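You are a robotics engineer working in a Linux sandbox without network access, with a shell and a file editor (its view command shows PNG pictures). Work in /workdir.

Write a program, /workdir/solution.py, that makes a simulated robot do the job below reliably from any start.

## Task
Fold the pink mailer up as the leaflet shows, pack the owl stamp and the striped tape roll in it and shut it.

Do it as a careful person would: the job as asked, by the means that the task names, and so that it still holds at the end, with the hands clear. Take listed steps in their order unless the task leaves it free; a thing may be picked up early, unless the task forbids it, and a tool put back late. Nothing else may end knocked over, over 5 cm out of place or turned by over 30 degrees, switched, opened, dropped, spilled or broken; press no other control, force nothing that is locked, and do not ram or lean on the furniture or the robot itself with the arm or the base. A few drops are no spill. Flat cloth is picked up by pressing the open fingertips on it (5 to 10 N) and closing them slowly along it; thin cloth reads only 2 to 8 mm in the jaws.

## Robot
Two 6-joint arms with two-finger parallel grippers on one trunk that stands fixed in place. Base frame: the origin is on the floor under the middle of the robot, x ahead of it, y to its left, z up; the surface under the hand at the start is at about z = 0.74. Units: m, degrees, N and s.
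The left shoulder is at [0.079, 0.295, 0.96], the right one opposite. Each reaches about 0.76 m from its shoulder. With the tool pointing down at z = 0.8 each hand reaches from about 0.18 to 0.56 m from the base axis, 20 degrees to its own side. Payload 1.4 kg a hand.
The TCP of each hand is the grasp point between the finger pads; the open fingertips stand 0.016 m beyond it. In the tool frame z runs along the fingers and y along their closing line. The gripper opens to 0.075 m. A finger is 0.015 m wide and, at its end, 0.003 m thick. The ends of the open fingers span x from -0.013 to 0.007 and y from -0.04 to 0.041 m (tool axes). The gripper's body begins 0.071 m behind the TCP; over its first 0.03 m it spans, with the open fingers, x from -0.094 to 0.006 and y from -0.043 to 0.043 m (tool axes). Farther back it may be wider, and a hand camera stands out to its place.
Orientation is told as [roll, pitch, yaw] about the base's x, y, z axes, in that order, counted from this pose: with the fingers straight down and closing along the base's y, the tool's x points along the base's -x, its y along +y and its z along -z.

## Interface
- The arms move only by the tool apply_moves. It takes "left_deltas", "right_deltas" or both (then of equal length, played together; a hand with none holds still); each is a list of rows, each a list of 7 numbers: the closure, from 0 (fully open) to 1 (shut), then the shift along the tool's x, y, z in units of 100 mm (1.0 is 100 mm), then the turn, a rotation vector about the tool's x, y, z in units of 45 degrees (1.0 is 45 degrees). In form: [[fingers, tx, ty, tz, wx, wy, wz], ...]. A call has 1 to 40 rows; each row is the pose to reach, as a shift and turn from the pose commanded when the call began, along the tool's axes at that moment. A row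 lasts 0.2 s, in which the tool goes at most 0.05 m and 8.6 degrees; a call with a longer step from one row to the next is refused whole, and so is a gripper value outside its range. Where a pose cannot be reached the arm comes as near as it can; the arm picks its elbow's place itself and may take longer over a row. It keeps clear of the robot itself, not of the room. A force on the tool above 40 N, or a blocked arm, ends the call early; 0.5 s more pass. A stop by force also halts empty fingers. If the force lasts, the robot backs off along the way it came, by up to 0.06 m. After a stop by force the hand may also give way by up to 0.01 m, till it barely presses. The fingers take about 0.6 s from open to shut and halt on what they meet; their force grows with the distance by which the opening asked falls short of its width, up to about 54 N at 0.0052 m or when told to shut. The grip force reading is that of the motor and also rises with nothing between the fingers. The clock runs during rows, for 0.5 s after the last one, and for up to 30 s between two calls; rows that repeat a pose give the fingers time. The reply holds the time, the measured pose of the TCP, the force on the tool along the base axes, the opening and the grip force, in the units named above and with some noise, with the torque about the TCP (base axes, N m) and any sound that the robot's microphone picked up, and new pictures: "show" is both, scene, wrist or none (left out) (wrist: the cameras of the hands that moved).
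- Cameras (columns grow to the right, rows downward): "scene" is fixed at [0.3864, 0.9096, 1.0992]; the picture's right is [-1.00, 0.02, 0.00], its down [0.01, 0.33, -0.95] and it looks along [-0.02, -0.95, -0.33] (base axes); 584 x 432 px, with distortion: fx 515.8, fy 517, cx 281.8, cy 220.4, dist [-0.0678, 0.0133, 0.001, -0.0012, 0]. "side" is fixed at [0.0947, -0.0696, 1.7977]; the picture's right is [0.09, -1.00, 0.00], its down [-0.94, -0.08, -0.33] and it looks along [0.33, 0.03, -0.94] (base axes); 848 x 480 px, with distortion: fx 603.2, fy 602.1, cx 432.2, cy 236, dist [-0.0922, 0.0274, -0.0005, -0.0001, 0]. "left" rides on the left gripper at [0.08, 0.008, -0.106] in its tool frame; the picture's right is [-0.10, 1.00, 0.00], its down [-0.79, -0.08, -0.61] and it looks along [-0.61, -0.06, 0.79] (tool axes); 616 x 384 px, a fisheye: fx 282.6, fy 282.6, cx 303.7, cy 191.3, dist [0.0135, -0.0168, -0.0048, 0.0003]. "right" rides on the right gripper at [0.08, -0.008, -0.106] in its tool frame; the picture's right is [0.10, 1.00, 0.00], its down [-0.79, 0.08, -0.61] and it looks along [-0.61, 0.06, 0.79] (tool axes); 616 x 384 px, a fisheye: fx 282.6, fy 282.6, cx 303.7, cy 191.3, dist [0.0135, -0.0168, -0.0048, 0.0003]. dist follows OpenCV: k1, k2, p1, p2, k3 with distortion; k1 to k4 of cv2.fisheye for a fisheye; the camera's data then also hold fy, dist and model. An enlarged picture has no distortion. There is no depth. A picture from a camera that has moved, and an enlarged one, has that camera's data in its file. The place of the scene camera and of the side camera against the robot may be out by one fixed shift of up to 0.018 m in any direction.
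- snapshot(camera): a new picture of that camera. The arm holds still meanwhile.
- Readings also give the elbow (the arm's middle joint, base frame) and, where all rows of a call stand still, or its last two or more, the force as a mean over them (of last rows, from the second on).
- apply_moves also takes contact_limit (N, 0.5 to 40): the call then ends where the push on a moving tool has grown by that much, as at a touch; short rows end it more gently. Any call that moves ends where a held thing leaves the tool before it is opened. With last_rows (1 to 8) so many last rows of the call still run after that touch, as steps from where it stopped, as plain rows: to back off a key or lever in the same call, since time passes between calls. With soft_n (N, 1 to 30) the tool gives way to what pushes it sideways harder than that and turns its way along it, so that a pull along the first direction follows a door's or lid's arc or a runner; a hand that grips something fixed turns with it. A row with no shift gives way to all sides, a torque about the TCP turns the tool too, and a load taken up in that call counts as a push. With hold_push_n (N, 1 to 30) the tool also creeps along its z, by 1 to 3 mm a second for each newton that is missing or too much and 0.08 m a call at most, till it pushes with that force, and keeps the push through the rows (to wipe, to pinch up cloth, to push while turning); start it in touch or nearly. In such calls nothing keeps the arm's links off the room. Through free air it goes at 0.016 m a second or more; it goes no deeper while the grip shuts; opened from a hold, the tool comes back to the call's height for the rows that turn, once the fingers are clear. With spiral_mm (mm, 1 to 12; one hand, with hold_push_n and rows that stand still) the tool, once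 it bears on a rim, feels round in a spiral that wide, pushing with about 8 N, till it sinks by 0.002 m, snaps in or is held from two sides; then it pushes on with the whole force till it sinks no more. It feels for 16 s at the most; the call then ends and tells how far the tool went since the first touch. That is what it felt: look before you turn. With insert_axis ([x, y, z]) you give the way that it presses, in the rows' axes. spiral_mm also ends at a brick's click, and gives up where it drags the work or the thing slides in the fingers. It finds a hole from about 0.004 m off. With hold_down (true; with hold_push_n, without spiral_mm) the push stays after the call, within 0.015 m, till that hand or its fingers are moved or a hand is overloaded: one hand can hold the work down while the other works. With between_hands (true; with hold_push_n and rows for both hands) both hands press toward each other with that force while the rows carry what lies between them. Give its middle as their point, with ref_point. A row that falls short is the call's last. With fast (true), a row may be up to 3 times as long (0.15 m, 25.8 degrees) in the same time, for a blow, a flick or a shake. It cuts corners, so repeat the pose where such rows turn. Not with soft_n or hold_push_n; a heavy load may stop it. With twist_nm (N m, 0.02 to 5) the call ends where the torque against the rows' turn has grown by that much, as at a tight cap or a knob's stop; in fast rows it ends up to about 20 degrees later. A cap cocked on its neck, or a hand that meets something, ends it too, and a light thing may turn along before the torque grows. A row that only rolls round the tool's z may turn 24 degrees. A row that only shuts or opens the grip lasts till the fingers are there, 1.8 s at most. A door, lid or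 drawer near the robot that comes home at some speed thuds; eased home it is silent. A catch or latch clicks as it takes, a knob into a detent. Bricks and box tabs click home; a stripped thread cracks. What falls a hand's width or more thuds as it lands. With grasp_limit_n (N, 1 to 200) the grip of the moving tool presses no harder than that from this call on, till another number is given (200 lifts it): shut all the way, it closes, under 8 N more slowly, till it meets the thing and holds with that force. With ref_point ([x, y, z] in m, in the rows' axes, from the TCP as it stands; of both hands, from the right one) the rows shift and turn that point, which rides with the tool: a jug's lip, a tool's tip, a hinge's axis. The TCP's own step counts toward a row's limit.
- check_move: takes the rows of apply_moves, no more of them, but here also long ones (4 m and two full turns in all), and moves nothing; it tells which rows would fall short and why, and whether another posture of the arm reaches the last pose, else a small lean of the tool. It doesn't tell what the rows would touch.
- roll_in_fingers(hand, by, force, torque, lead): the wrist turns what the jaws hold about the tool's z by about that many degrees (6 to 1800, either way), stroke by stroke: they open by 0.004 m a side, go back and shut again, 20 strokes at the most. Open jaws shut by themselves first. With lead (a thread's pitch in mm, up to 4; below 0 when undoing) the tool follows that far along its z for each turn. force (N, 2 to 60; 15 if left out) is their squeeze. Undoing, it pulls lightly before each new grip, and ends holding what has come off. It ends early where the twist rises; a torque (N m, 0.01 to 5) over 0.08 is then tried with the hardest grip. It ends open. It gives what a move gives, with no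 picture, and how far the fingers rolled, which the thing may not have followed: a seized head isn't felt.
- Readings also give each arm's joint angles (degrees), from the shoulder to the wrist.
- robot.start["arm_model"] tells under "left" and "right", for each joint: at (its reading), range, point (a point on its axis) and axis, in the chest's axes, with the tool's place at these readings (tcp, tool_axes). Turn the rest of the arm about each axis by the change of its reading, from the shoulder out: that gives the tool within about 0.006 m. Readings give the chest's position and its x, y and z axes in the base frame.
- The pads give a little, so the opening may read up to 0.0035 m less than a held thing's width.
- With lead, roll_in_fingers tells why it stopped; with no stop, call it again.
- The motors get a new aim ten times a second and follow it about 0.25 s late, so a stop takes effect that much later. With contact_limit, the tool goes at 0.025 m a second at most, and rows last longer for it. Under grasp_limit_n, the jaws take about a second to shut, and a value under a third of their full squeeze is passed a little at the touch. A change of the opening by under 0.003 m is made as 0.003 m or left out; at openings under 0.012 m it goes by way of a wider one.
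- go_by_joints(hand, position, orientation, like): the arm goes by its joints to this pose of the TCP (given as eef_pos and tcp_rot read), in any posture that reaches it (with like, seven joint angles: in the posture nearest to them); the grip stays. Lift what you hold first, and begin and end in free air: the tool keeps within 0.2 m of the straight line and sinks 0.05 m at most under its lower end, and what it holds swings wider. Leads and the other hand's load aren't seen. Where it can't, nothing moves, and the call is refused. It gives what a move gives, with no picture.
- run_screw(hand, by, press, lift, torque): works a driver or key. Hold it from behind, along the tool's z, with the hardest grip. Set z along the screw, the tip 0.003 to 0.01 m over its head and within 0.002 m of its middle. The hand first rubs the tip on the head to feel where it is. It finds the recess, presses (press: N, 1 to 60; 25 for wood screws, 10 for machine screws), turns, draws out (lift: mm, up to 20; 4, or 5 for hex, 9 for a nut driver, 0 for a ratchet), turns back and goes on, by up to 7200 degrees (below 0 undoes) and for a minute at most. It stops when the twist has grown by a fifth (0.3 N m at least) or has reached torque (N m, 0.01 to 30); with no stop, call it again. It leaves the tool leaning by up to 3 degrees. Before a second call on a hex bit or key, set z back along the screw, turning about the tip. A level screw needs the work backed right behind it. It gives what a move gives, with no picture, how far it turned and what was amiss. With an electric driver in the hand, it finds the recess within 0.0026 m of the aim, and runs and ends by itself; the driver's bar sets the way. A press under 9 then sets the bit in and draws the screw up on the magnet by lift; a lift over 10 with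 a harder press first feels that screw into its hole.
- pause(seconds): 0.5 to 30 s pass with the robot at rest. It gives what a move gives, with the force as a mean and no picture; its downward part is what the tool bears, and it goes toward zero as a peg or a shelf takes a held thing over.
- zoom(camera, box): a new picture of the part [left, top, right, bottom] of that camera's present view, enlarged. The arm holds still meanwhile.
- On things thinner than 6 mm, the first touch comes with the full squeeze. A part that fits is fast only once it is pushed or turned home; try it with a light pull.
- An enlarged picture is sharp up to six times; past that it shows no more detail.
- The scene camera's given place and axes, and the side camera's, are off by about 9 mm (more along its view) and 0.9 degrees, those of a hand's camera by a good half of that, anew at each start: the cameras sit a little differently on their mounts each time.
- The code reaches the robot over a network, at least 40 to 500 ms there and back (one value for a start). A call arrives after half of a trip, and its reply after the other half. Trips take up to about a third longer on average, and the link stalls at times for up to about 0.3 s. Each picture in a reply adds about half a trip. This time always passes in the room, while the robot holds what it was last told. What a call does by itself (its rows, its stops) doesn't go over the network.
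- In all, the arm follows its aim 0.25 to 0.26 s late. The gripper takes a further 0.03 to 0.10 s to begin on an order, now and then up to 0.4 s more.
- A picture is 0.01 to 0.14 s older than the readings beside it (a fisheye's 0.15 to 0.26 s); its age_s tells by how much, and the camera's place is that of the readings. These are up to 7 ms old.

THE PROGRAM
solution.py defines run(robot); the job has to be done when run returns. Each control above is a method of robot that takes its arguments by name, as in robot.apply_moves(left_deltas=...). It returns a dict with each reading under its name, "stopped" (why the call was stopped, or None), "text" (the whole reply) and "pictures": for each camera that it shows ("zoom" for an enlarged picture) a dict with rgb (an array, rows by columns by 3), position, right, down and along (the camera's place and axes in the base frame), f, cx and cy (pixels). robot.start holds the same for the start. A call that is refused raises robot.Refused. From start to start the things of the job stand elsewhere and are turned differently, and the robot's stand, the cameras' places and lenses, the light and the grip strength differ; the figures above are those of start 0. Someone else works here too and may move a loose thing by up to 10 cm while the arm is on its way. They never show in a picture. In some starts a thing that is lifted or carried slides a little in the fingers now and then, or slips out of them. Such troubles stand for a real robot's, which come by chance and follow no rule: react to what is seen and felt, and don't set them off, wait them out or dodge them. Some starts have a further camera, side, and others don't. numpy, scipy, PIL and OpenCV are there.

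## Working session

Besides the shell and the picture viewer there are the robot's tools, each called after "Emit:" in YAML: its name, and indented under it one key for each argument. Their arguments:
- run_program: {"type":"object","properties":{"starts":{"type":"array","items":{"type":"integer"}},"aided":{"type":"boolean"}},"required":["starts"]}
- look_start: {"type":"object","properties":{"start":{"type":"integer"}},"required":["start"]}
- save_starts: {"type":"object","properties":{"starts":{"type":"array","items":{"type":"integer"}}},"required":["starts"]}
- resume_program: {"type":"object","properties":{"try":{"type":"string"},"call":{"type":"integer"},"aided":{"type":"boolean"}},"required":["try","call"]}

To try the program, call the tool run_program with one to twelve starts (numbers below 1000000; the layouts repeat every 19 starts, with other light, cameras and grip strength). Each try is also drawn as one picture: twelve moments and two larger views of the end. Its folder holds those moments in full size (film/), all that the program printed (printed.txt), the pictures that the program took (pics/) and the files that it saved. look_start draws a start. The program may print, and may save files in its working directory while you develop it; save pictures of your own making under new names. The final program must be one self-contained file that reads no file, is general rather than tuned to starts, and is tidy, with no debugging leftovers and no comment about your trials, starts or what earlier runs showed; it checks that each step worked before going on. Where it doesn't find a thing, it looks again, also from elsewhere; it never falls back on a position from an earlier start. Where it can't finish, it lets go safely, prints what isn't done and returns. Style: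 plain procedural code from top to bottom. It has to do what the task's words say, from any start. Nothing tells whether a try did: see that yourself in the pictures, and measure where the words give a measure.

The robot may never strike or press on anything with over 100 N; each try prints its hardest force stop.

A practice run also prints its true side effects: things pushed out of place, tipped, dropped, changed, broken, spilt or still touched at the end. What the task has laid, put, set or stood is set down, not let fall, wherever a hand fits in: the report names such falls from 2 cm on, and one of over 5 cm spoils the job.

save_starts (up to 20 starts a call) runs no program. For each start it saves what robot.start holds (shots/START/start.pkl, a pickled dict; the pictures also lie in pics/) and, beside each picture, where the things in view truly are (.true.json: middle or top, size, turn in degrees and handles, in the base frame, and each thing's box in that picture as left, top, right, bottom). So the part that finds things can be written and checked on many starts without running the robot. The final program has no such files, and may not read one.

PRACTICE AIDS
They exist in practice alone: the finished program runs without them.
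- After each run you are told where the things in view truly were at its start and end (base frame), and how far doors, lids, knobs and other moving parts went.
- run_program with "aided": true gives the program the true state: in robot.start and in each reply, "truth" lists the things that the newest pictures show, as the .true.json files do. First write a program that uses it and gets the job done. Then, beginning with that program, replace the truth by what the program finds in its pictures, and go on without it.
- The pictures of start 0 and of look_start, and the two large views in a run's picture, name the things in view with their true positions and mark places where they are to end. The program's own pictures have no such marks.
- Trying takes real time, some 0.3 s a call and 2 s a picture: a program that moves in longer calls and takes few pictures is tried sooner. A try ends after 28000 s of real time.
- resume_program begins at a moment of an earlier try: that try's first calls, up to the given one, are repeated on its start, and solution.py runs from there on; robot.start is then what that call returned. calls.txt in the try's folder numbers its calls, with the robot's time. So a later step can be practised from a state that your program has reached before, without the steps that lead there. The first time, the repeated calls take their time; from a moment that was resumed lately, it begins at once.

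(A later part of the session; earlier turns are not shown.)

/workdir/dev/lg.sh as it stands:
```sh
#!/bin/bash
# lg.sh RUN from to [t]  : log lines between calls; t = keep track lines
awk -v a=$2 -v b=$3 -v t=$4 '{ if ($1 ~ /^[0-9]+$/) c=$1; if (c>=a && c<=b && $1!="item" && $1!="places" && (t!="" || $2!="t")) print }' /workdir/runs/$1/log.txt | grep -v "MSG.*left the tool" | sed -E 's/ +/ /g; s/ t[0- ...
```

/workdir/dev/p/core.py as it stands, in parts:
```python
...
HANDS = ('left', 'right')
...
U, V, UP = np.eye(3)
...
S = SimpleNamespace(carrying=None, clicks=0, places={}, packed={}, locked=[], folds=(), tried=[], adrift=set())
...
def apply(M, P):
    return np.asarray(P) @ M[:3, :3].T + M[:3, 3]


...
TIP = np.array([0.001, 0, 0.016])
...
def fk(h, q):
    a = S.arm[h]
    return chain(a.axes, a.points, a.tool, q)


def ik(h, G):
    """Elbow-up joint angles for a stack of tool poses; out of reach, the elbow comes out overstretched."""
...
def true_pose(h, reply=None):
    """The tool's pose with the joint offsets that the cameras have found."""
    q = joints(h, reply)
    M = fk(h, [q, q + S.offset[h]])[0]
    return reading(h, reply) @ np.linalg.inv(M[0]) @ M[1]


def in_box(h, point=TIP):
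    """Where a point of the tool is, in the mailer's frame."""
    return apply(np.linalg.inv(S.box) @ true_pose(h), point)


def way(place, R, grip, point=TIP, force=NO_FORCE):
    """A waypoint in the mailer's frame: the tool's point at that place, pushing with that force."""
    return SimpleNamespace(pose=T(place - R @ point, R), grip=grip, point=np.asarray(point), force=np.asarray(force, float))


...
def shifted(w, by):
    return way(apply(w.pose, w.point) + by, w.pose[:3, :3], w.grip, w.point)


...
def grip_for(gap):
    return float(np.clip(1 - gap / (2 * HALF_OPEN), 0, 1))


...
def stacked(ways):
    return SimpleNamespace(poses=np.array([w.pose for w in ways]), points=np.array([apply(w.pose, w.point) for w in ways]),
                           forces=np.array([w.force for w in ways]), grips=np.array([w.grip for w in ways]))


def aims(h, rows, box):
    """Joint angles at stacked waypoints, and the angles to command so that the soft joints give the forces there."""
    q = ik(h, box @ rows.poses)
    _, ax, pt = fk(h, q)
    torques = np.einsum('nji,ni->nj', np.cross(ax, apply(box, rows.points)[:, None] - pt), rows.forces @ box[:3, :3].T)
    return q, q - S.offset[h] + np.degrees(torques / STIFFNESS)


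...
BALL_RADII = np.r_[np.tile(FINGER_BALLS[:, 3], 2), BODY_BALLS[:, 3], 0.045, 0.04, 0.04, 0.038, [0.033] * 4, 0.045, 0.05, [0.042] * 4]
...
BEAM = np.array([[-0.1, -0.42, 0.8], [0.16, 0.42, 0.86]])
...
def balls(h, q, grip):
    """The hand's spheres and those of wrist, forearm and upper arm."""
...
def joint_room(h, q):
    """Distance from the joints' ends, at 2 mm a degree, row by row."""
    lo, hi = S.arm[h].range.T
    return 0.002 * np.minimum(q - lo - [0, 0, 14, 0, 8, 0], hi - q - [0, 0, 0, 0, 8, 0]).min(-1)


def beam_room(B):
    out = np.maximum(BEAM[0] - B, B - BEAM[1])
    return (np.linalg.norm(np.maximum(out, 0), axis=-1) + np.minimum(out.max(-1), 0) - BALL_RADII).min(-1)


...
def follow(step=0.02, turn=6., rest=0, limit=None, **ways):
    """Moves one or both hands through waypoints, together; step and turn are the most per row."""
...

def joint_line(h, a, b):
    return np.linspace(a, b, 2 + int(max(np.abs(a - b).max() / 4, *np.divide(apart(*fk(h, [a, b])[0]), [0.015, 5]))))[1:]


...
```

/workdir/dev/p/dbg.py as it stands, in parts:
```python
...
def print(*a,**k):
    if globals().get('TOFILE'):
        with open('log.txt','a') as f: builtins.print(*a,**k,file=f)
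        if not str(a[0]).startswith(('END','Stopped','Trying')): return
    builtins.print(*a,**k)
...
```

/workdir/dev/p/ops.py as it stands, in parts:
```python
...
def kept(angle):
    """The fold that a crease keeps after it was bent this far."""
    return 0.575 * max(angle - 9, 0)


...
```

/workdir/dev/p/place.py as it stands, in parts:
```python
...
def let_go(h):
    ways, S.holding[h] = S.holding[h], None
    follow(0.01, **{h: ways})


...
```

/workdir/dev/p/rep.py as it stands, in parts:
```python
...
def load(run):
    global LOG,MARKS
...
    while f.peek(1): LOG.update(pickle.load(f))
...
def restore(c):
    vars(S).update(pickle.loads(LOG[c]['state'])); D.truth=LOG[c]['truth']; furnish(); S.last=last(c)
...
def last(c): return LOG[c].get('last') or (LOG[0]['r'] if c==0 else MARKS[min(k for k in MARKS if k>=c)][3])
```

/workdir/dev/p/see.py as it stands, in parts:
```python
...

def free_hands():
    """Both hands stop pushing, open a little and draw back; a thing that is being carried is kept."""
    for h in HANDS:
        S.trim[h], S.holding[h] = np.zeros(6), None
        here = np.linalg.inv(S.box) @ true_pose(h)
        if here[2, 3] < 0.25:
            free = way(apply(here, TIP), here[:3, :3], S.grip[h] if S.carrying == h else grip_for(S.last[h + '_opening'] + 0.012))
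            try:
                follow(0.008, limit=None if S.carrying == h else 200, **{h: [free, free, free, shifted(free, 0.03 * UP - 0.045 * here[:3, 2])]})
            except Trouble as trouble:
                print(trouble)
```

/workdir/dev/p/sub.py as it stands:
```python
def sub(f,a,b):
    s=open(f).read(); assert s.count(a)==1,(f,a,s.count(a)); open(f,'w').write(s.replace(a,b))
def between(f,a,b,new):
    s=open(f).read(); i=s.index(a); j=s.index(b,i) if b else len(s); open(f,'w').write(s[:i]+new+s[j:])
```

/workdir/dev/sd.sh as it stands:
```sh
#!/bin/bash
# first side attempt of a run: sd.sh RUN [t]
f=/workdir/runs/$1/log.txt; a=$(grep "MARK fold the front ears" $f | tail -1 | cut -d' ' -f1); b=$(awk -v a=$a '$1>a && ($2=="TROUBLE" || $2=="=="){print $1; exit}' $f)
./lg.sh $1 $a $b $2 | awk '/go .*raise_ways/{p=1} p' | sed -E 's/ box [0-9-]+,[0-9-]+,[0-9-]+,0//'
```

```bash
cd /workdir/dev; for r in 38 40 45; do echo "--- $r"; W=150 ./sd.sh 058_start$r; done
```

```text
--- 38
 go right room 19/19 cost 7 [44 50 78 41 91 67] raise_ways right back ear -1 36 76 89.5
374 see r0.97/0.97 e[3 1 0]
377 clamped r[90.8 55 35.3] F[-0.5 -0.2 -1.2] o2.0 g54 box 381,173,-121,2 rbe=76.6
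378 raised [91 29 26] r[90.9 25.2 28.7] F[-0.5 2.1 -10.6] o2.0 g54 bw=86.6
382 see r0.99/0.93 sc0.96/0.91 si1.00/0.95 l0.99/0.97 e[3 1 0] bw:86/86.6 [272]
387 see r0.97/0.89 sc0.92/0.91 si0.99/0.96 l0.98/0.96 e[1 2 0] bw:87/86.6 [217] box 380,175,-120,1 rfe=94.1 rbe=77.4
392 see r0.71/0.63 sc0.69/0.58 si1.00/0.97 l1.00/0.91 e[1 2 0] bw:90/86.6 [190] box 379,177,-119,4 row=1.3
 go left room 36/19 cost 7 [-24 55 81 47 49 -45] side_ways left -0.014 -1 -30 30
394 see l0.85/0.85 e[1 1 -1] bw:90/86.6 box 378,178,-118,4 rfe=94.9
Trying again to lock the sides: the left hand is held up
411 TROUBLE box 377,180,-117,4
 MSG 413 ["right hand out of reach, approached as far as the arm can: row 15 (row 15: the arm would meet the robot's body"]
 MSG 414 ["right hand out of reach, approached as far as the arm can: row 1 (row 1: the arm would meet the robot's body; "]
 MSG 415 ["right hand out of reach, approached as far as the arm can: row 1 (row 1: the arm would meet the robot's body; "]
a pose is out of reach
--- 40
 go right room 19/19 cost 8 [35 41 92 35 88 50] raise_ways right back ear -1 36 76 89.5
380 see r0.92/0.92 e[-2 -1 -0] fw:94/90
383 clamped r[90.7 56 34.3] F[-0.4 -0.1 -0.9] o2.0 g57 box 383,88,-113,1 rbe=76.5
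384 raised [91 29 26] r[90.7 28 26.7] F[-0.8 2.4 -11.1] o2.0 g56 bw=87.6 rfe=94.1 rbe=77.5
388 see r0.97/0.88 sc0.98/0.96 si0.96/0.98 l0.91/0.93 e[-3 -0 -0] fw:94/89.9 bw:87/87.6 [325]
393 see r0.75/0.77 sc0.87/0.95 si0.94/0.96 l0.91/0.92 e[-4 0 -0] bw:89/87.7 [287] box 380,91,-110,2 rfe=94.9 row=0.8
 go left room 31/19 cost 7 [-16 39 112 17 50 -23] side_ways left -0.014 -1 -30 30
395 see l0.96/0.96 e[-4 -1 0] box 380,92,-110,2 rfe=95.4 rbe=78.2
427 scrape [-64 -14 14] g6.3 l[-64 -9.6 18] F[-0.1 1.4 -3.9] o26.0 g6 box 379,92,-109,1 lbe=90.2 lwt=93.9 liw=66.8
429 scrape [-69 -14 13] g1.2 l[-69 -9 16.8] F[-0 0.7 -2.3] o21.6 g1 box 380,92,-109,2 bw=86.6 lfe=89.4 lbe=89.4 low=89.2 lwt=80.4 liw=87.6 rfe=93.4
430 scrape [-75 -14 13] g5.1 l[-74 -7.6 16.3] F[0.2 0.2 -1.7] o14.4 g5 box 380,92,-109,2 lfe=90.3 lbe=90.2 low=90.4 lwt=69.8 liw=104.4
432 scrape [-81 -14 13] g1.7 l[-80.2 -4.1 17.9] F[0.1 -0.4 -1.3] o9.7 g2 box 381,92,-109,2 lfe=89.5 lbe=89.5 low=89.7 lwt=79.5 liw=100.8 rfe=92.3
 MSG 433 ['heard: click']
433 slide 9.8 4 g1.5 l[-84.7 -6.6 9.5] F[-0.2 -0 -3.6] o9.5 g2 box 380,92,-109,2 lwt=82.4 liw=98
438 see l0.83/0.83 sc0.88/0.90 si0.97/0.97 e[-3 -2 -0] low:90/89.6 lwt:66/82.1 liw:85/97.2 [112] box 380,93,-109,2 liw=97.2
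Trying again to lock the sides: the side has sprung open
438 TROUBLE box 380,93,-109,2
--- 45
 go left room 30/21 cost 5 [-1 31 111 28 83 24] raise_ways left back ear -1 36 76 89.5
338 see l0.95/0.95 e[-7 6 -0] lfe:96/92.8
342 clamped l[-91.9 50.4 37.7] F[-0 0.2 0.1] o2.2 g53 box 429,156,-57,1 lbe=75.8
343 raised [-91 29 26] l[-92 23.6 23.2] F[-0.3 0.8 -8.1] o2.2 g53 fw=85 bw=88.3 lfe=101.2 lbe=75.1
346 see l0.83/0.80 sc0.99/0.99 r0.99/0.93 e[-6 4 0] bw:89/88.3 lfe:96/101.2 rbe:98/94.2 [267]
 go right room 21/21 cost 3 [19 60 73 20 57 3] side_ways right -0.014 1 30 30
348 see r0.91/0.91 e[-6 4 0] lfe:96/101.1 lbe:78/75 rbe:98/94.2
Trying again to lock the sides: the right hand is held up
375 TROUBLE
```

```bash
cd /workdir/dev; for r in 45 40; do echo "--- $r"; W=150 ./sd.sh 058_start$r t | grep " t \[" | sed -E 's/ box [0-9,-]+//; s/ (l|r)(f|b)e=[0-9.]+//g' | tail -26; done
```

```text
--- 45
353 t [217 -14 16] r[216.3 -13.8 12.7] F[0 0.4 0.4] o0.0 g41
354 t [210 -14 34] r[212.6 -13.3 33.3] F[-0.6 0 1] o0.0 g41 row=2 rwt=2.5 riw=21.6
355 t [200 -14 48] r[200.8 -11.7 52.9] F[-1.6 0.2 0.4] o0.0 g40 row=3.7 rwt=7.9 riw=33.5
356 t [191 -14 66] r[189.7 -13.8 64.7] F[-1.1 -0.2 0.8] o0.0 g41 row=7.1 rwt=11 riw=39.3
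357 t [179 -14 81] r[177.6 -18.4 76.7] F[-0.9 -0.1 1.3] o0.0 g41 row=14.6 rwt=12.2 riw=40.5
358 t [162 -14 82] r[159.9 -12.2 81.7] F[-0.7 -0.4 1.3] o0.0 g41 row=26.9 rwt=11.3 riw=38.4
359 t [148 -14 93] r[147.9 -14.1 91.8] F[-0.7 -0.3 1.1] o0.0 g41 row=36.7 rwt=10.3 riw=36.3
360 t [132 -14 101] r[131.3 -13.6 101.5] F[-0.6 -0.5 1] o0.0 g41 row=47 riw=35.8
361 t [120 -14 98] r[119.6 -13.9 102.3] F[-0.9 0.2 -0.2] o0.0 g42 row=54.6 rwt=9.5 riw=35.3
362 t [109 -14 94] r[107 -14 98] F[-1 0.5 -1.1] o0.0 g41 row=63.4 rwt=8.8 riw=34.4
363 t [98 -14 87] r[98.6 -13.4 92.2] F[-1.6 1.3 -2.4] o0.0 g41 row=72 rwt=7.5 riw=30.4
364 t [89 -14 79] r[86.6 -12 82.8] F[-1.4 1 -2.7] o7.8 g0 row=85.4 rwt=4.8 riw=24.7
365 t [84 -14 78] r[79.9 -14 77.1] F[-3 0.5 -4.4] o15.4 g0 row=90.5 rwt=9.2 riw=25.2
366 t [79 -14 77] r[78.1 -14.7 74.8] F[-3.8 0.2 -7.8] o18.2 g0 rwt=12 riw=26
367 t [76 -14 75] r[83.2 -15.8 70] F[-2.7 0.5 -8.8] o23.8 g0 rwt=4.7 riw=20.5
368 t [73 -14 72] r[83.8 -16 69.3] F[-1.7 1.2 -10.2] o24.1 g0
369 t [72 -14 68] r[85 -15.7 69.7] F[-2.1 2.4 -11.9] o26.9 g0
370 t [71 -14 64] r[83.3 -15.5 69.5] F[-3.5 4 -13.7] o20.4 g0 rwt=2.5
371 t [72 -14 60] r[83 -15.4 69] F[-5.1 6 -15.7] o20.2 g0 rwt=4.6
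372 t [73 -14 56] r[81.3 -14.2 69.2] F[-6.4 8.4 -17.8] o16.8 g0 row=91 rwt=5.9
373 t [70 -14 60] r[76.1 -7.2 70] F[-7.7 8.2 -17.3] o21.0 g0 rwt=7.8
374 t [68 -14 67] r[74 -5.9 70.4] F[-8.2 6.4 -13] o29.7 g0 rwt=9.7
375 t [51 -14 68] r[66.6 -4.9 70.9] F[-9.2 5.8 -12] o47.6 g0 rwt=11.9
--- 40
401 t [-191 -14 66] l[-190.2 -14.5 64.8] F[0.9 -0.1 0.6] o0.0 g42 low=8.9 lwt=9.7 liw=37.5
402 t [-179 -14 81] l[-177.5 -16.9 78.8] F[0.6 -0.1 1.2] o0.0 g43 low=14.1 lwt=12.1 liw=41.7
403 t [-162 -14 82] l[-161.5 -10.9 83.1] F[0.6 -0 0.7] o0.0 g42 low=24.6 liw=40.2
404 t [-148 -14 93] l[-148.4 -12.4 94] F[0.9 0.2 0] o0.0 g43 low=33.6 lwt=11.3 liw=39.7
405 t [-132 -14 101] l[-133.2 -13.3 101.3] F[0.8 -0.2 -0] o0.0 g42 low=42.7
406 t [-120 -14 98] l[-119.7 -14.1 99.1] F[0.8 -0.1 -0.6] o0.0 g42 low=52.1 lwt=10.4 liw=38.8
407 t [-109 -14 94] l[-108.5 -14 94.4] F[0.9 0.2 -1.2] o0.0 g42 low=61.4 lwt=9.6 liw=36.4
408 t [-98 -14 87] l[-97 -14.6 86.7] F[0.8 0.1 -0.7] o0.0 g42 low=74.1 lwt=6.7 liw=29.8
409 t [-89 -14 79] l[-87.8 -14.1 82.3] F[1.4 1.1 -3] o9.9 g0 low=84.3 lwt=5 liw=26.2
410 t [-84 -14 78] l[-78.1 -17.1 76.9] F[2.2 0.3 -3.9] o13.7 g0 low=90.4 lwt=9.3 liw=29.5
411 t [-79 -14 77] l[-74.5 -17.1 73.6] F[2.6 -0.1 -5.9] o19.5 g0 lwt=19 liw=39.6
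412 t [-76 -14 75] l[-75.6 -17.5 72.1] F[0.9 0.1 -7] o22.5 g1 lwt=21.3 liw=40.6
413 t [-73 -14 72] l[-76.6 -17.2 70.2] F[-0.6 0.9 -8.6] o25.6 g1 lwt=26.2 liw=42.3
414 t [-72 -14 68] l[-76.9 -17 67.8] F[-1 2.3 -10.5] o25.8 g1 low=89.9 lwt=37.8
415 t [-71 -14 64] l[-73.8 -16.8 60.4] F[-0.7 1.2 -7.5] o22.8 g1 lwt=74.2 liw=36.1
416 t [-72 -14 60] l[-73.7 -16.9 58.7] F[-0.3 1.7 -7.1] o19.7 g1 low=89.1 lwt=83.4 liw=33.6
417 t [-73 -14 56] l[-73.5 -15.9 56] F[-0.1 2.2 -6.2] o17.2 g2 low=87.4 lwt=89.9 liw=36.3
418 t [-70 -14 60] l[-72.4 -15.3 57.1] F[0.2 1.2 -3.8] o20.6 g2 low=85.8 lwt=86.4 liw=33.6
419 t [-68 -14 67] l[-68.6 -12.3 64.9] F[0.2 0.4 -0.4] o30.7 g0 low=80.8 lwt=72.2 liw=28.9
420 t [-51 -14 68] l[-53.6 -9.4 69.6] F[0.2 0.3 -0] o47.9 g0 low=81.3 lwt=67.3 liw=26.5
421 t [-35 -14 72] l[-34.2 -6.6 77.6] F[0.1 0 -0] o65.7 g0 low=80.4 lwt=63.5 liw=25.4
422 t [-33 -14 56] l[-32.2 -8.7 61.6] F[0.4 0.6 -2.6] o62.9 g0 low=82.8 lwt=72.2 liw=29
423 t [-36 -14 40] l[-33.5 -13.2 41.6] F[-0.1 0.9 -3] o56.8 g0 low=87.3 lwt=83.6 liw=33.3
424 t [-42 -14 30] l[-39.7 -13.9 31.4] F[-0.3 1.2 -3.4] o48.2 g1 low=90 lwt=92.2 liw=36.1
425 t [-50 -14 21] l[-48.8 -12.3 23.9] F[-0.2 1.6 -4.2] o39.5 g1 lwt=98.9 liw=43.3
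426 t [-59 -14 15] l[-60.5 -10.4 17.6] F[-0.4 1.3 -4.1] o30.0 g1 liw=59
```

```bash
cd /workdir/runs/058_start38; ls . film | head -40 | tr '\n' ' '; tail -8 calls.txt | cut -c1-400; tail -12 log.txt | cut -c1-500; cat /workdir/dev/p/find.py
```

```text
.: calls.txt film film.png log.pkl log.txt marks.pkl pics printed.txt solution.py v0006_left.jpg v0006_right.jpg v0006_scene.jpg v0006_side.jpg v0008_left.jpg v0022_left.jpg v0022_right.jpg v0022_scene.jpg v0022_side.jpg v0024_left.jpg v0038_left.jpg v0038_right.jpg v0038_scene.jpg v0038_side.jpg v0040_left.jpg v0045_right.jpg v0074_left.jpg v0074_right.jpg v0074_scene.jpg v0074_side.jpg v0082_left.jpg v0092_left.jpg v0092_right.jpg v0092_scene.jpg v0092_side.jpg v0095_right.jpg v0102_left.jpg v0130_left.jpg v0130_right.jpg v0130_scene.jpg 503 836.8 s apply_moves
504 837.5 s apply_moves
505 838.2 s go_by_joints
506 841.4 s apply_moves
507 847.1 s apply_moves
508 850.1 s apply_moves
509 850.8 s apply_moves
510 853.8 s apply_moves
  File "solution.py", line 471, in park
    travel(h, PARKED[h], S.grip[h] if S.carrying == h else 0.)
    ~~~~~~^^^^^^^^^^^^^^^^^^^^^^^^^^^^^^^^^^^^^^^^^^^^^^^^^^^^
  File "solution.py", line 466, in travel
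    play({h: poses}, {h: [grip] * len(poses)})
    ~~~~^^^^^^^^^^^^^^^^^^^^^^^^^^^^^^^^^^^^^^
  File "solution.py", line 355, in play
    raise Trouble('a pose is out of reach')
<run_path>.Trouble: a pose is out of reach

END cpu121 ['fold the front ears in'] troubles 4
510 MARK end t854 box 315,143,-123,1 fw=92.6 bw=45.7 lfe=91 lbe=88.2 low=16.5 liw=57.6 rfe=62.3 rbe=90.6 riw=17


# ---------------------------------------------------------------- finding things

def cue(view, colour):
    """A picture that is 1 where a colour shows, -1 where another does and 0 where the robot is in the way."""
    pic = view.pic
    logs = np.log(cv2.GaussianBlur(pic['rgb'].astype(np.float32), (0, 0), 0.8) + 6)
    tones = logs - logs[..., 1:2] * [1, 0, 1]
    wood = tones[(tones[..., 0] - tones[..., 2] > 0.4) & (tones[..., 0] + tones[..., 2] < 0.24) & (tones[..., 1] > 4.2)]
    red, light, blue = np.moveaxis(tones - np.median(np.r_[wood[::7], np.tile([0.31, 4.9, -0.32], (100, 1))], 0), 2, 0)
    ink = ramp(cv2.morphologyEx(light, cv2.MORPH_BLACKHAT, np.ones((45, 45))), 0.45, 0.8) * ramp(np.abs(red), 0.45, 0.35)
    timber = ramp(blue, 0.2, 0.08) * ramp(red, 0.35, 0.25) * ramp(light, -1.2, -0.8)
    glare = ramp(pic['rgb'][..., 0].astype(np.float32), 240, 250) * ramp(pic['rgb'][..., 1].astype(np.float32), 235, 225)
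    share = {'pink': ramp(blue, 0.2, 0.3) * np.maximum(ramp(red, -0.14, -0.06), glare) * ramp(red, 0.56, 0.44) * ramp(light, -1.4, -1.1),
             'white': ramp(blue, 0.08, 0.18) * ramp(red, -0.04, -0.12) * ramp(red, -0.5, -0.4) * ramp(light, -0.8, -0.5),
             'teal': ramp(red, -0.34, -0.5) * ramp(light, -1.4, -1.1),
             'wood': timber,
             'wood against ink': (1 - ink) * (1 + timber) / 2}[colour]
    _, blobs = cv2.connectedComponents(view.features[..., 3].astype(np.uint8))
    hidden = (np.isin(blobs, np.r_[blobs[0], blobs[-1], blobs[:, 0], blobs[:, -1]]) & (blobs > 0)).astype(np.uint8)
    ahead = (view.arms - view.camera[:3, 3]) @ view.camera[:3, 2]
    for at, radius, far in zip(project(pic, view.camera, view.arms), np.tile(BALL_RADII, 2), ahead):
        if far > radius + 0.1:
            cv2.circle(hidden, tuple(int(x) for x in at), int(pic['f'] * (radius + 0.008) / far), 1, -1)
    hidden[[0, -1]] = hidden[:, [0, -1]] = 1
    return ((2 * share - 1) * (1 - hidden)).astype(np.float32)


def flat_pose(x, y, yaw):
    return T([x, y, TABLE], rot(UP, yaw))


def flat_place(M):
    return np.array([*M[:2, 3], (np.degrees(np.arctan2(M[1, 0], M[0, 0])) + 270) % 360 - 270])


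def laid_out(dots, places):
    """Where a thing's dots are at each of some places (x, y, yaw) on the table."""
    c, s = cs(places[:, 2:])
    return np.stack([places[:, :1] + c * dots[:, 0] - s * dots[:, 1], places[:, 1:2] + s * dots[:, 0] + c * dots[:, 1], TABLE + dots[:, 2] + 0 * c], -1)


def shown(view, image, points):
    return sample(image, project(view.pic, view.camera, points.reshape(-1, 3)).reshape(len(points), -1, 2))


def shape_scores(views, cues, shape, places):
    """For each view and place, how well the shape's inner dots show its colour and its outer dots don't."""
    points = laid_out(np.r_[shape.inside, shape.outside], places)
    weights = np.r_[[1 / len(shape.inside)] * len(shape.inside), [-1 / max(1, len(shape.outside))] * len(shape.outside)]
    return np.array([shown(view, image, points) @ weights for view, image in zip(views, cues)]) / np.abs(weights).sum()


def locate(views, shape, middle, span, count=1500):
    """The place (x, y, yaw) within a span where a shape shows best, and its score in each view."""
    dice, cues = np.random.default_rng(0), [cue(view, shape.colour) for view in views]
    places, spread = np.r_[[middle], middle + span * dice.uniform(-1, 1, (count, 3))], np.array(span) / count ** (1 / 3)
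    for keep in (100, 40, 20, 12, 8, 5, 4, 3, 1):
        scores = shape_scores(views, cues, shape, places)
        top = np.argsort(-scores.sum(0), kind='stable')[:keep]
        found = places[top[0]], scores[:, top[0]]
        places = np.r_[places[top], np.repeat(places[top], 400 // keep, 0) + spread * dice.normal(size=(400 // keep * keep, 3))]
        spread = spread * 0.7
    return found


def grid(xs, ys, zs):
    return np.array(list(product(xs, ys, zs)), float)


def border(half_x, half_y, z, count=9):
    t = np.linspace(-1, 1, count)
    return np.r_[grid(t * half_x, (-half_y, half_y), [z]), grid((-half_x, half_x), t * half_y, [z])]


def ring(radius, z):
    return np.c_[radius * np.array(cs(np.arange(0, 360, 15))).T, np.full(24, z)]


def make_shapes():
    """For each thing its colour, dots that show it, dots that do not, and points on its body."""
    face = grid(np.linspace(-0.018, 0.018, 13), np.linspace(-0.0225, 0.0225, 16), [0.023])
    owl = (np.hypot(face[:, 0], np.minimum(face[:, 1] + 0.006, 0)) < 0.0105) & (face[:, 1] < 0.0145)
    eyes = np.abs(face[:, 1] - 0.008) < 0.004
    easel = T([0, 0, 0], rot(V, -LEAFLET[2]))
    page = [apply(easel, np.concatenate([border(LEAFLET[0] / 2 + m, LEAFLET[1] / 2 + m, 0) for m in margins]) + LEAFLET[0] / 2 * U)
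            for margins in ((-0.005, -0.015, -0.05), (0.008, 0.03))]
    shapes = {'owl stamp': ('wood against ink', face[~owl], face[owl & ~eyes], np.r_[border(0.021, 0.025, 0.004), border(0.021, 0.025, 0.022)]),
              'tape roll': ('teal', np.r_[ring(0.0175, 0.022), ring(0.0225, 0.022)], np.r_[ring(0.013, 0.022), ring(0.007, 0.022)],
                            np.r_[ring(0.024, 0.004), ring(0.024, 0.022)]),
              'tray': ('white', np.r_[border(0.055, 0.085, 0.007), border(0.042, 0.075, 0.004)], np.r_[border(0.068, 0.098, 0.002), border(0.08, 0.11, 0)],
                       np.r_[border(0.06, 0.09, 0.002, 25), border(0.06, 0.09, 0.008, 25)]),
              'leaflet': ('white', *page, apply(easel, grid(np.linspace(0, LEAFLET[0], 25), np.linspace(-0.5, 0.5, 40) * LEAFLET[1], [0])))}
    return {k: SimpleNamespace(colour=colour, inside=inside, outside=outside, body=body) for k, (colour, inside, outside, body) in shapes.items()}


def mailer_shape(without=()):
    """The mailer as it is folded now; what lies flat is ringed by bare table."""
    frames, inside, outside = panel_frames(np.eye(4), S.angles), [], []
    for name in PANELS:
        if name not in without:
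            inside.append(apply(frames[name], PANELS[name].dots[::17]))
    M = np.array(list(frames.values()))[EDGE_PANEL]
    rim = np.cross(EDGE_ALONG, UP)
    for by, dots in ((-0.004, inside), (0.008, outside)):
        P = np.einsum('nij,nj->ni', M[:, :3, :3], EDGE_POINTS + by * rim) + M[:, :3, 3]
        keep = (EDGE_CREASE == 0) & ~np.isin(EDGE_PANEL, [list(PANELS).index(k) for k in without])
        if by > 0:
            keep &= (P[:, 2] < 0.004) & ~covered(frames, np.array([0, 0, 5.]), P - 0.004 * UP, -1, 1)
        dots.append(P[keep][::6])
    return SimpleNamespace(colour='pink', inside=np.concatenate(inside), outside=outside[0] if len(outside[0]) > 20 else outside[0][:0])


LEAFLET = (0.3, 0.42, 60)
SHAPES = make_shapes()


def table_edge(views):
    """How far ahead the table begins: the nearest strip from which on the views show wood or card."""
    xs, ys = np.arange(S.box[0, 3], 0.1, -0.005), np.linspace(-0.25, 0.4, 60)
    strips = grid(xs, ys, [TABLE]).reshape(len(xs), -1, 3)
    votes = np.concatenate([shown(view, np.maximum(cue(view, 'wood'), cue(view, 'pink')), strips) for view in views], 1)
    bare = (votes > 0.5).sum(1) <= (votes < -0.5).sum(1)
    return xs[np.argmax(np.r_[bare[1:], True])]
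```

```bash
cd /workdir/runs/058_start38; grep -n "MSG 41[3-9]\|MSG 5\|^Trying\|^Stopped\|^a \|^no \|TROUBLE" log.txt | cut -c1-220 | tail -24; ls film; cat film.png > /dev/null; python3 - <<'E'
import pickle
d={}
with open('log.pkl','rb') as f:
    while True:
        try: d.update(pickle.load(f))
        except EOFError: break
for k in sorted(d):
    if 385<k<430: print(k, d[k]['last']['left_joint angles'], d[k]['last']['right_joint angles'], d[k]['last']['right_eef_pos'], d[k]['last']['right_elbow'])
E
```

```text
247:Trying again to lock the sides: the left hand is held up
248:411 TROUBLE t678 box 377,180,-117,4
249:   MSG 413 ["right hand out of reach, approached as far as the arm can: row 15 (row 15: the arm would meet the robot's body"]
250:   MSG 414 ["right hand out of reach, approached as far as the arm can: row 1 (row 1: the arm would meet the robot's body; "]
251:   MSG 415 ["right hand out of reach, approached as far as the arm can: row 1 (row 1: the arm would meet the robot's body; "]
252:a pose is out of reach
263:Trying again to lock the sides: the mailer is not to be seen
264:440 TROUBLE t745 box 367,122,-128,22
269:Trying again to lock the sides: the mailer is not where it was
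270:452 TROUBLE t761 box 363,125,-126,30
293:Trying again to lock the sides: the side has sprung open
294:501 TROUBLE t828 box 359,129,-127,0
295:   MSG 503 ["right hand out of reach, approached as far as the arm can: row 4 (row 4: the arm would meet the robot's body; "]
296:   MSG 504 ["right hand out of reach, approached as far as the arm can: row 1 (row 1: the arm would meet the robot's body; "]
297:a pose is out of reach
298:   MSG 507 ["right hand out of reach, approached as far as the arm can: row 1 (row 1: the arm would meet the robot's body; "]
299:Stopped: a pose is out of reach. Still to do: lock the sides, pack the stamp and the tape, fold the lid wings, fold the tuck flap, shut the lid.
300:   MSG 508 ["right hand out of reach, approached as far as the arm can: row 12 (row 12: the arm would meet the robot's body"]
301:   MSG 509 ["right hand out of reach, approached as far as the arm can: row 1 (row 1: the arm would meet the robot's body; "]
302:a pose is out of reach
303:   MSG 510 ["right hand out of reach, approached as far as the arm can: row 1 (row 1: the arm would meet the robot's body; "]
00_0s.png
01_33s.png
02_70s.png
03_107s.png
04_159s.png
05_220s.png
06_273s.png
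07_377s.png
08_536s.png
09_634s.png
10_742s.png
11_854s.png
386 [-24.8, -19.6, 0.0, 89.7, 70.0, 80.0, -49.7] [67.8, 53.2, 0.0, 79.8, 38.1, 143.8, 75.1] [0.3392, 0.0962, 0.7894] [0.1471, -0.086, 1.1181]
387 [-24.8, -19.6, 0.0, 89.7, 70.0, 80.0, -49.7] [67.8, 53.2, 0.0, 79.8, 38.1, 143.8, 75.1] [0.3392, 0.0962, 0.7894] [0.1471, -0.086, 1.1181]
389 [-24.8, -19.6, 0.0, 89.7, 70.0, 80.0, -49.7] [69.0, 53.6, 0.0, 79.7, 37.7, 147.0, 74.7] [0.3375, 0.0992, 0.7932] [0.1431, -0.0828, 1.1171]
390 [-24.8, -19.6, 0.0, 89.7, 70.0, 80.0, -49.7] [69.0, 53.6, 0.0, 79.7, 37.7, 147.0, 74.7] [0.3375, 0.0992, 0.7932] [0.1431, -0.0828, 1.1171]
391 [-24.8, -19.6, 0.0, 89.7, 70.0, 80.0, -49.7] [69.0, 53.6, 0.0, 79.7, 37.7, 147.0, 74.7] [0.3375, 0.0992, 0.7932] [0.1431, -0.0828, 1.1171]
392 [-24.8, -19.6, 0.0, 89.7, 70.0, 80.0, -49.7] [69.0, 53.6, 0.0, 79.7, 37.7, 147.0, 74.7] [0.3375, 0.0992, 0.7932] [0.1431, -0.0828, 1.1171]
394 [-25.6, 54.2, 0.0, 73.0, 57.7, 47.9, -50.2] [69.1, 53.6, 0.0, 79.7, 37.5, 147.0, 74.6] [0.3375, 0.0998, 0.7931] [0.1431, -0.0828, 1.1171]
419 [-25.2, -19.8, 0.0, 90.0, 69.9, 79.5, -49.8] [4.6, -19.9, 0.0, 95.0, 65.5, 110.3, -40.3] [0.3311, -0.3626, 1.1381] [-0.0099, -0.306, 1.2079]
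420 [-25.2, -19.8, 0.0, 90.0, 69.9, 79.5, -49.8] [4.6, -19.9, 0.0, 95.0, 65.5, 110.3, -40.3] [0.3311, -0.3626, 1.1381] [-0.0099, -0.306, 1.2079]
421 [-25.2, -19.8, 0.0, 90.0, 69.9, 79.5, -49.8] [4.6, -19.9, 0.0, 95.0, 65.5, 110.3, -40.3] [0.3311, -0.3626, 1.1381] [-0.0099, -0.306, 1.2079]
422 [-25.2, -19.8, 0.0, 90.0, 69.9, 79.5, -49.8] [4.6, -19.9, 0.0, 95.0, 65.5, 110.3, -40.3] [0.3311, -0.3626, 1.1381] [-0.0099, -0.306, 1.2079]
423 [-25.2, -19.8, 0.0, 90.0, 69.9, 79.5, -49.8] [4.6, -19.9, 0.0, 95.0, 65.5, 110.3, -40.3] [0.3311, -0.3626, 1.1381] [-0.0099, -0.306, 1.2079]
424 [-25.2, -19.8, 0.0, 90.0, 69.9, 79.5, -49.8] [4.6, -19.9, 0.0, 95.0, 65.5, 110.3, -40.3] [0.3311, -0.3626, 1.1381] [-0.0099, -0.306, 1.2079]
425 [-25.2, -19.8, 0.0, 90.0, 69.9, 79.5, -49.8] [4.6, -19.9, 0.0, 95.0, 65.5, 110.3, -40.3] [0.3311, -0.3626, 1.1381] [-0.0099, -0.306, 1.2079]
426 [-25.2, -19.8, 0.0, 90.0, 69.9, 79.5, -49.8] [4.6, -19.9, 0.0, 95.0, 65.5, 110.3, -40.3] [0.3311, -0.3626, 1.1381] [-0.0099, -0.306, 1.2079]
428 [4.5, 14.5, 0.0, 119.8, 50.7, 89.2, 72.0] [4.5, -20.0, 0.0, 94.8, 65.5, 110.3, -40.3] [0.331, -0.3629, 1.1393] [-0.0099, -0.306, 1.2079]
```

```bash
cd /workdir/dev/p; cat rep.py; cat > /tmp/t.py <<'E'
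exec(open('/workdir/dev/p/rep.py').read()); load('058_start38'); restore(394)
q=np.array([69.1,53.6,79.7,37.5,147.0,74.6])
M=fk('right',q)[0][0]
for t in (0,0.5,0.8,1):
    G=M.copy(); G[:3,3]+=t*(0.03*UP-0.045*M[:3,2])
    qq=ik('right',G); B=balls('right',qq,0.8)
    out=np.maximum(BEAM[0]-B,B-BEAM[1]); d=(np.linalg.norm(np.maximum(out,0),axis=-1)-BALL_RADII)[0]
    print(t,qq.round(),d.argmin(),d.min().round(3),B[0,33:].round(3).tolist() if t==1 else '')
print(S.arm['right'].range)
E
python3 /tmp/t.py
```

```text
# offline replay of logged pictures: from rep import *; load('052'); v=at(call)
import pickle,glob,sys,os
exec(''.join(open('/workdir/dev/p/%s.py'%k).read() for k in 'core model vis world find see place ops pack main dbg'.split()))
D.pics=False
def load(run):
    global LOG,MARKS
    d=sorted(glob.glob('/workdir/runs/'+run+'*'))[-1]; LOG={}; f=open(d+'/log.pkl','rb'); MARKS=pickle.load(open(d+'/marks.pkl','rb'))
    while f.peek(1): LOG.update(pickle.load(f))
    read_arms(LOG[0]['r']); S.fixed={k:{**p,'rgb':cv2.imdecode(p['rgb'],1)} for k,p in LOG[0]['r']['pictures'].items() if k not in HANDS}; return LOG
def restore(c):
    vars(S).update(pickle.loads(LOG[c]['state'])); D.truth=LOG[c]['truth']; furnish(); S.last=last(c)
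def raw(c,k=None):
    r=LOG[c]['r']; k=k or list(r['pictures'])[0]; p=r['pictures'][k]
    return (min(S.fixed,key=lambda n:np.linalg.norm(np.subtract(S.fixed[n]['position'],p['position']))) if k=='zoom' else k),{**p,'rgb':cv2.imdecode(p['rgb'],1)},last(c)
def at(c,k=None): return view_of(*raw(c,k))
def sheet(views,path='/workdir/m.png',w=800):
    ims=[cv2.resize(draw(v),(w,int(w*.62))) for v in views]
    while len(ims)%2: ims.append(ims[0]*0)
    cv2.imwrite(path,np.vstack([np.hstack(ims[i:i+2]) for i in range(0,len(ims),2)]))
def last(c): return LOG[c].get('last') or (LOG[0]['r'] if c==0 else MARKS[min(k for k in MARKS if k>=c)][3])
0 [[69 54 80 38 147 75]] 32 0.022 
0.5 [[71 51 77 46 147 79]] 32 0.002 
0.8 [[73 50 75 51 147 81]] 32 -0.009 
1 [[74 50 74 55 147 83]] 32 -0.016 [[0.207, 0.206, 0.976], [0.194, 0.162, 0.974], [0.207, 0.135, 1.047], [0.169, 0.146, 1.047], [0.177, 0.102, 1.074], [0.166, 0.065, 1.099], [0.155, 0.028, 1.124], [0.145, -0.009, 1.149], [0.134, -0.046, 1.174], [0.122, -0.088, 1.131], [0.11, -0.126, 1.097], [0.099, -0.165, 1.063], [0.088, -0.203, 1.028], [0.077, -0.242, 0.994]]
[[-148 173]
 [-88 118]
 [2 175]
 [-88 88]
 [2 178]
 [-118 118]]
```

View /workdir/runs/058_start38/film/11_854s.png

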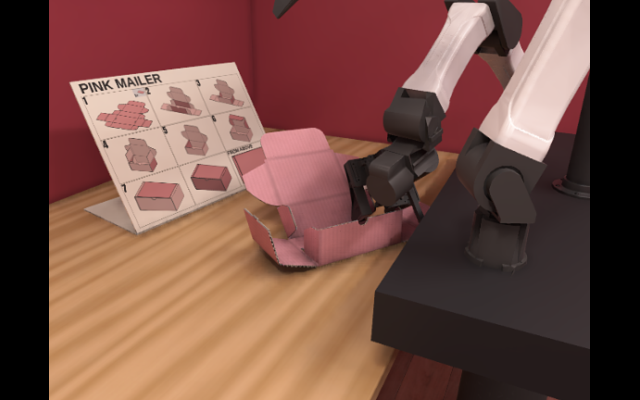

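```bash
cd /workdir/dev/p; cat sub.py; cp -r /workdir/dev/p /workdir/dev/p_058; python3 - <<'E'
from sub import *
# --- core: standing / draw_back / park fallback
sub('core.py','''def joint_line(h, a, b):''','''def standing(h, grip=None):
    """The waypoint at which a hand stands."""
    here = np.linalg.inv(S.box) @ true_pose(h)
    return way(apply(here, TIP), here[:3, :3], S.grip[h] if grip is None else grip)


def draw_back(h, grip, back, up):
    """A hand stops pushing, opens where it stands and leaves backward and upward, as far as the robot's body lets it."""
    S.trim[h] = np.zeros(6)
    free = standing(h, grip)
    for share in (1, 0.7, 0.4, 0):
        out = [shifted(free, -back * share * t * free.pose[:3, 2] + up * z * UP) for t, z in ((0.7, 0.2), (1, 1))]
        q = aims(h, stacked(out), S.box)[1]
        if min(joint_room(h, q).min(), beam_room(balls(h, q + S.offset[h], grip)).min()) > 0.003:
            break
    follow(0.008, limit=None if S.carrying == h else 200, **{h: [standing(h), standing(h), free, free, free, *out]})


def joint_line(h, a, b):''')
# --- see: free_hands
between('see.py','def free_hands():',None,'''def free_hands():
    """The working hand lets go and draws back, and then the holding one; a thing that is being carried is kept."""
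    for h in sorted(HANDS, key=lambda h: bool(S.holding[h])):
        with suppress(Trouble, S.robot.Refused):
            if S.holding[h]:
                let_go(h)
        with suppress(Trouble, S.robot.Refused):
            if in_box(h)[2] < 0.1 or S.grip[h] > 0.99 and in_box(h)[2] < 0.25:
                draw_back(h, S.grip[h] if S.carrying == h else grip_for(S.last[h + '_opening'] + 0.016), 0.04, 0.035)
''') if False else None
E
grep -n "def between" -A3 sub.py
```

```text
def sub(f,a,b):
    s=open(f).read(); assert s.count(a)==1,(f,a,s.count(a)); open(f,'w').write(s.replace(a,b))
def between(f,a,b,new):
    s=open(f).read(); i=s.index(a); j=s.index(b,i) if b else len(s); open(f,'w').write(s[:i]+new+s[j:])
3:def between(f,a,b,new):
4-    s=open(f).read(); i=s.index(a); j=s.index(b,i) if b else len(s); open(f,'w').write(s[:i]+new+s[j:])
```

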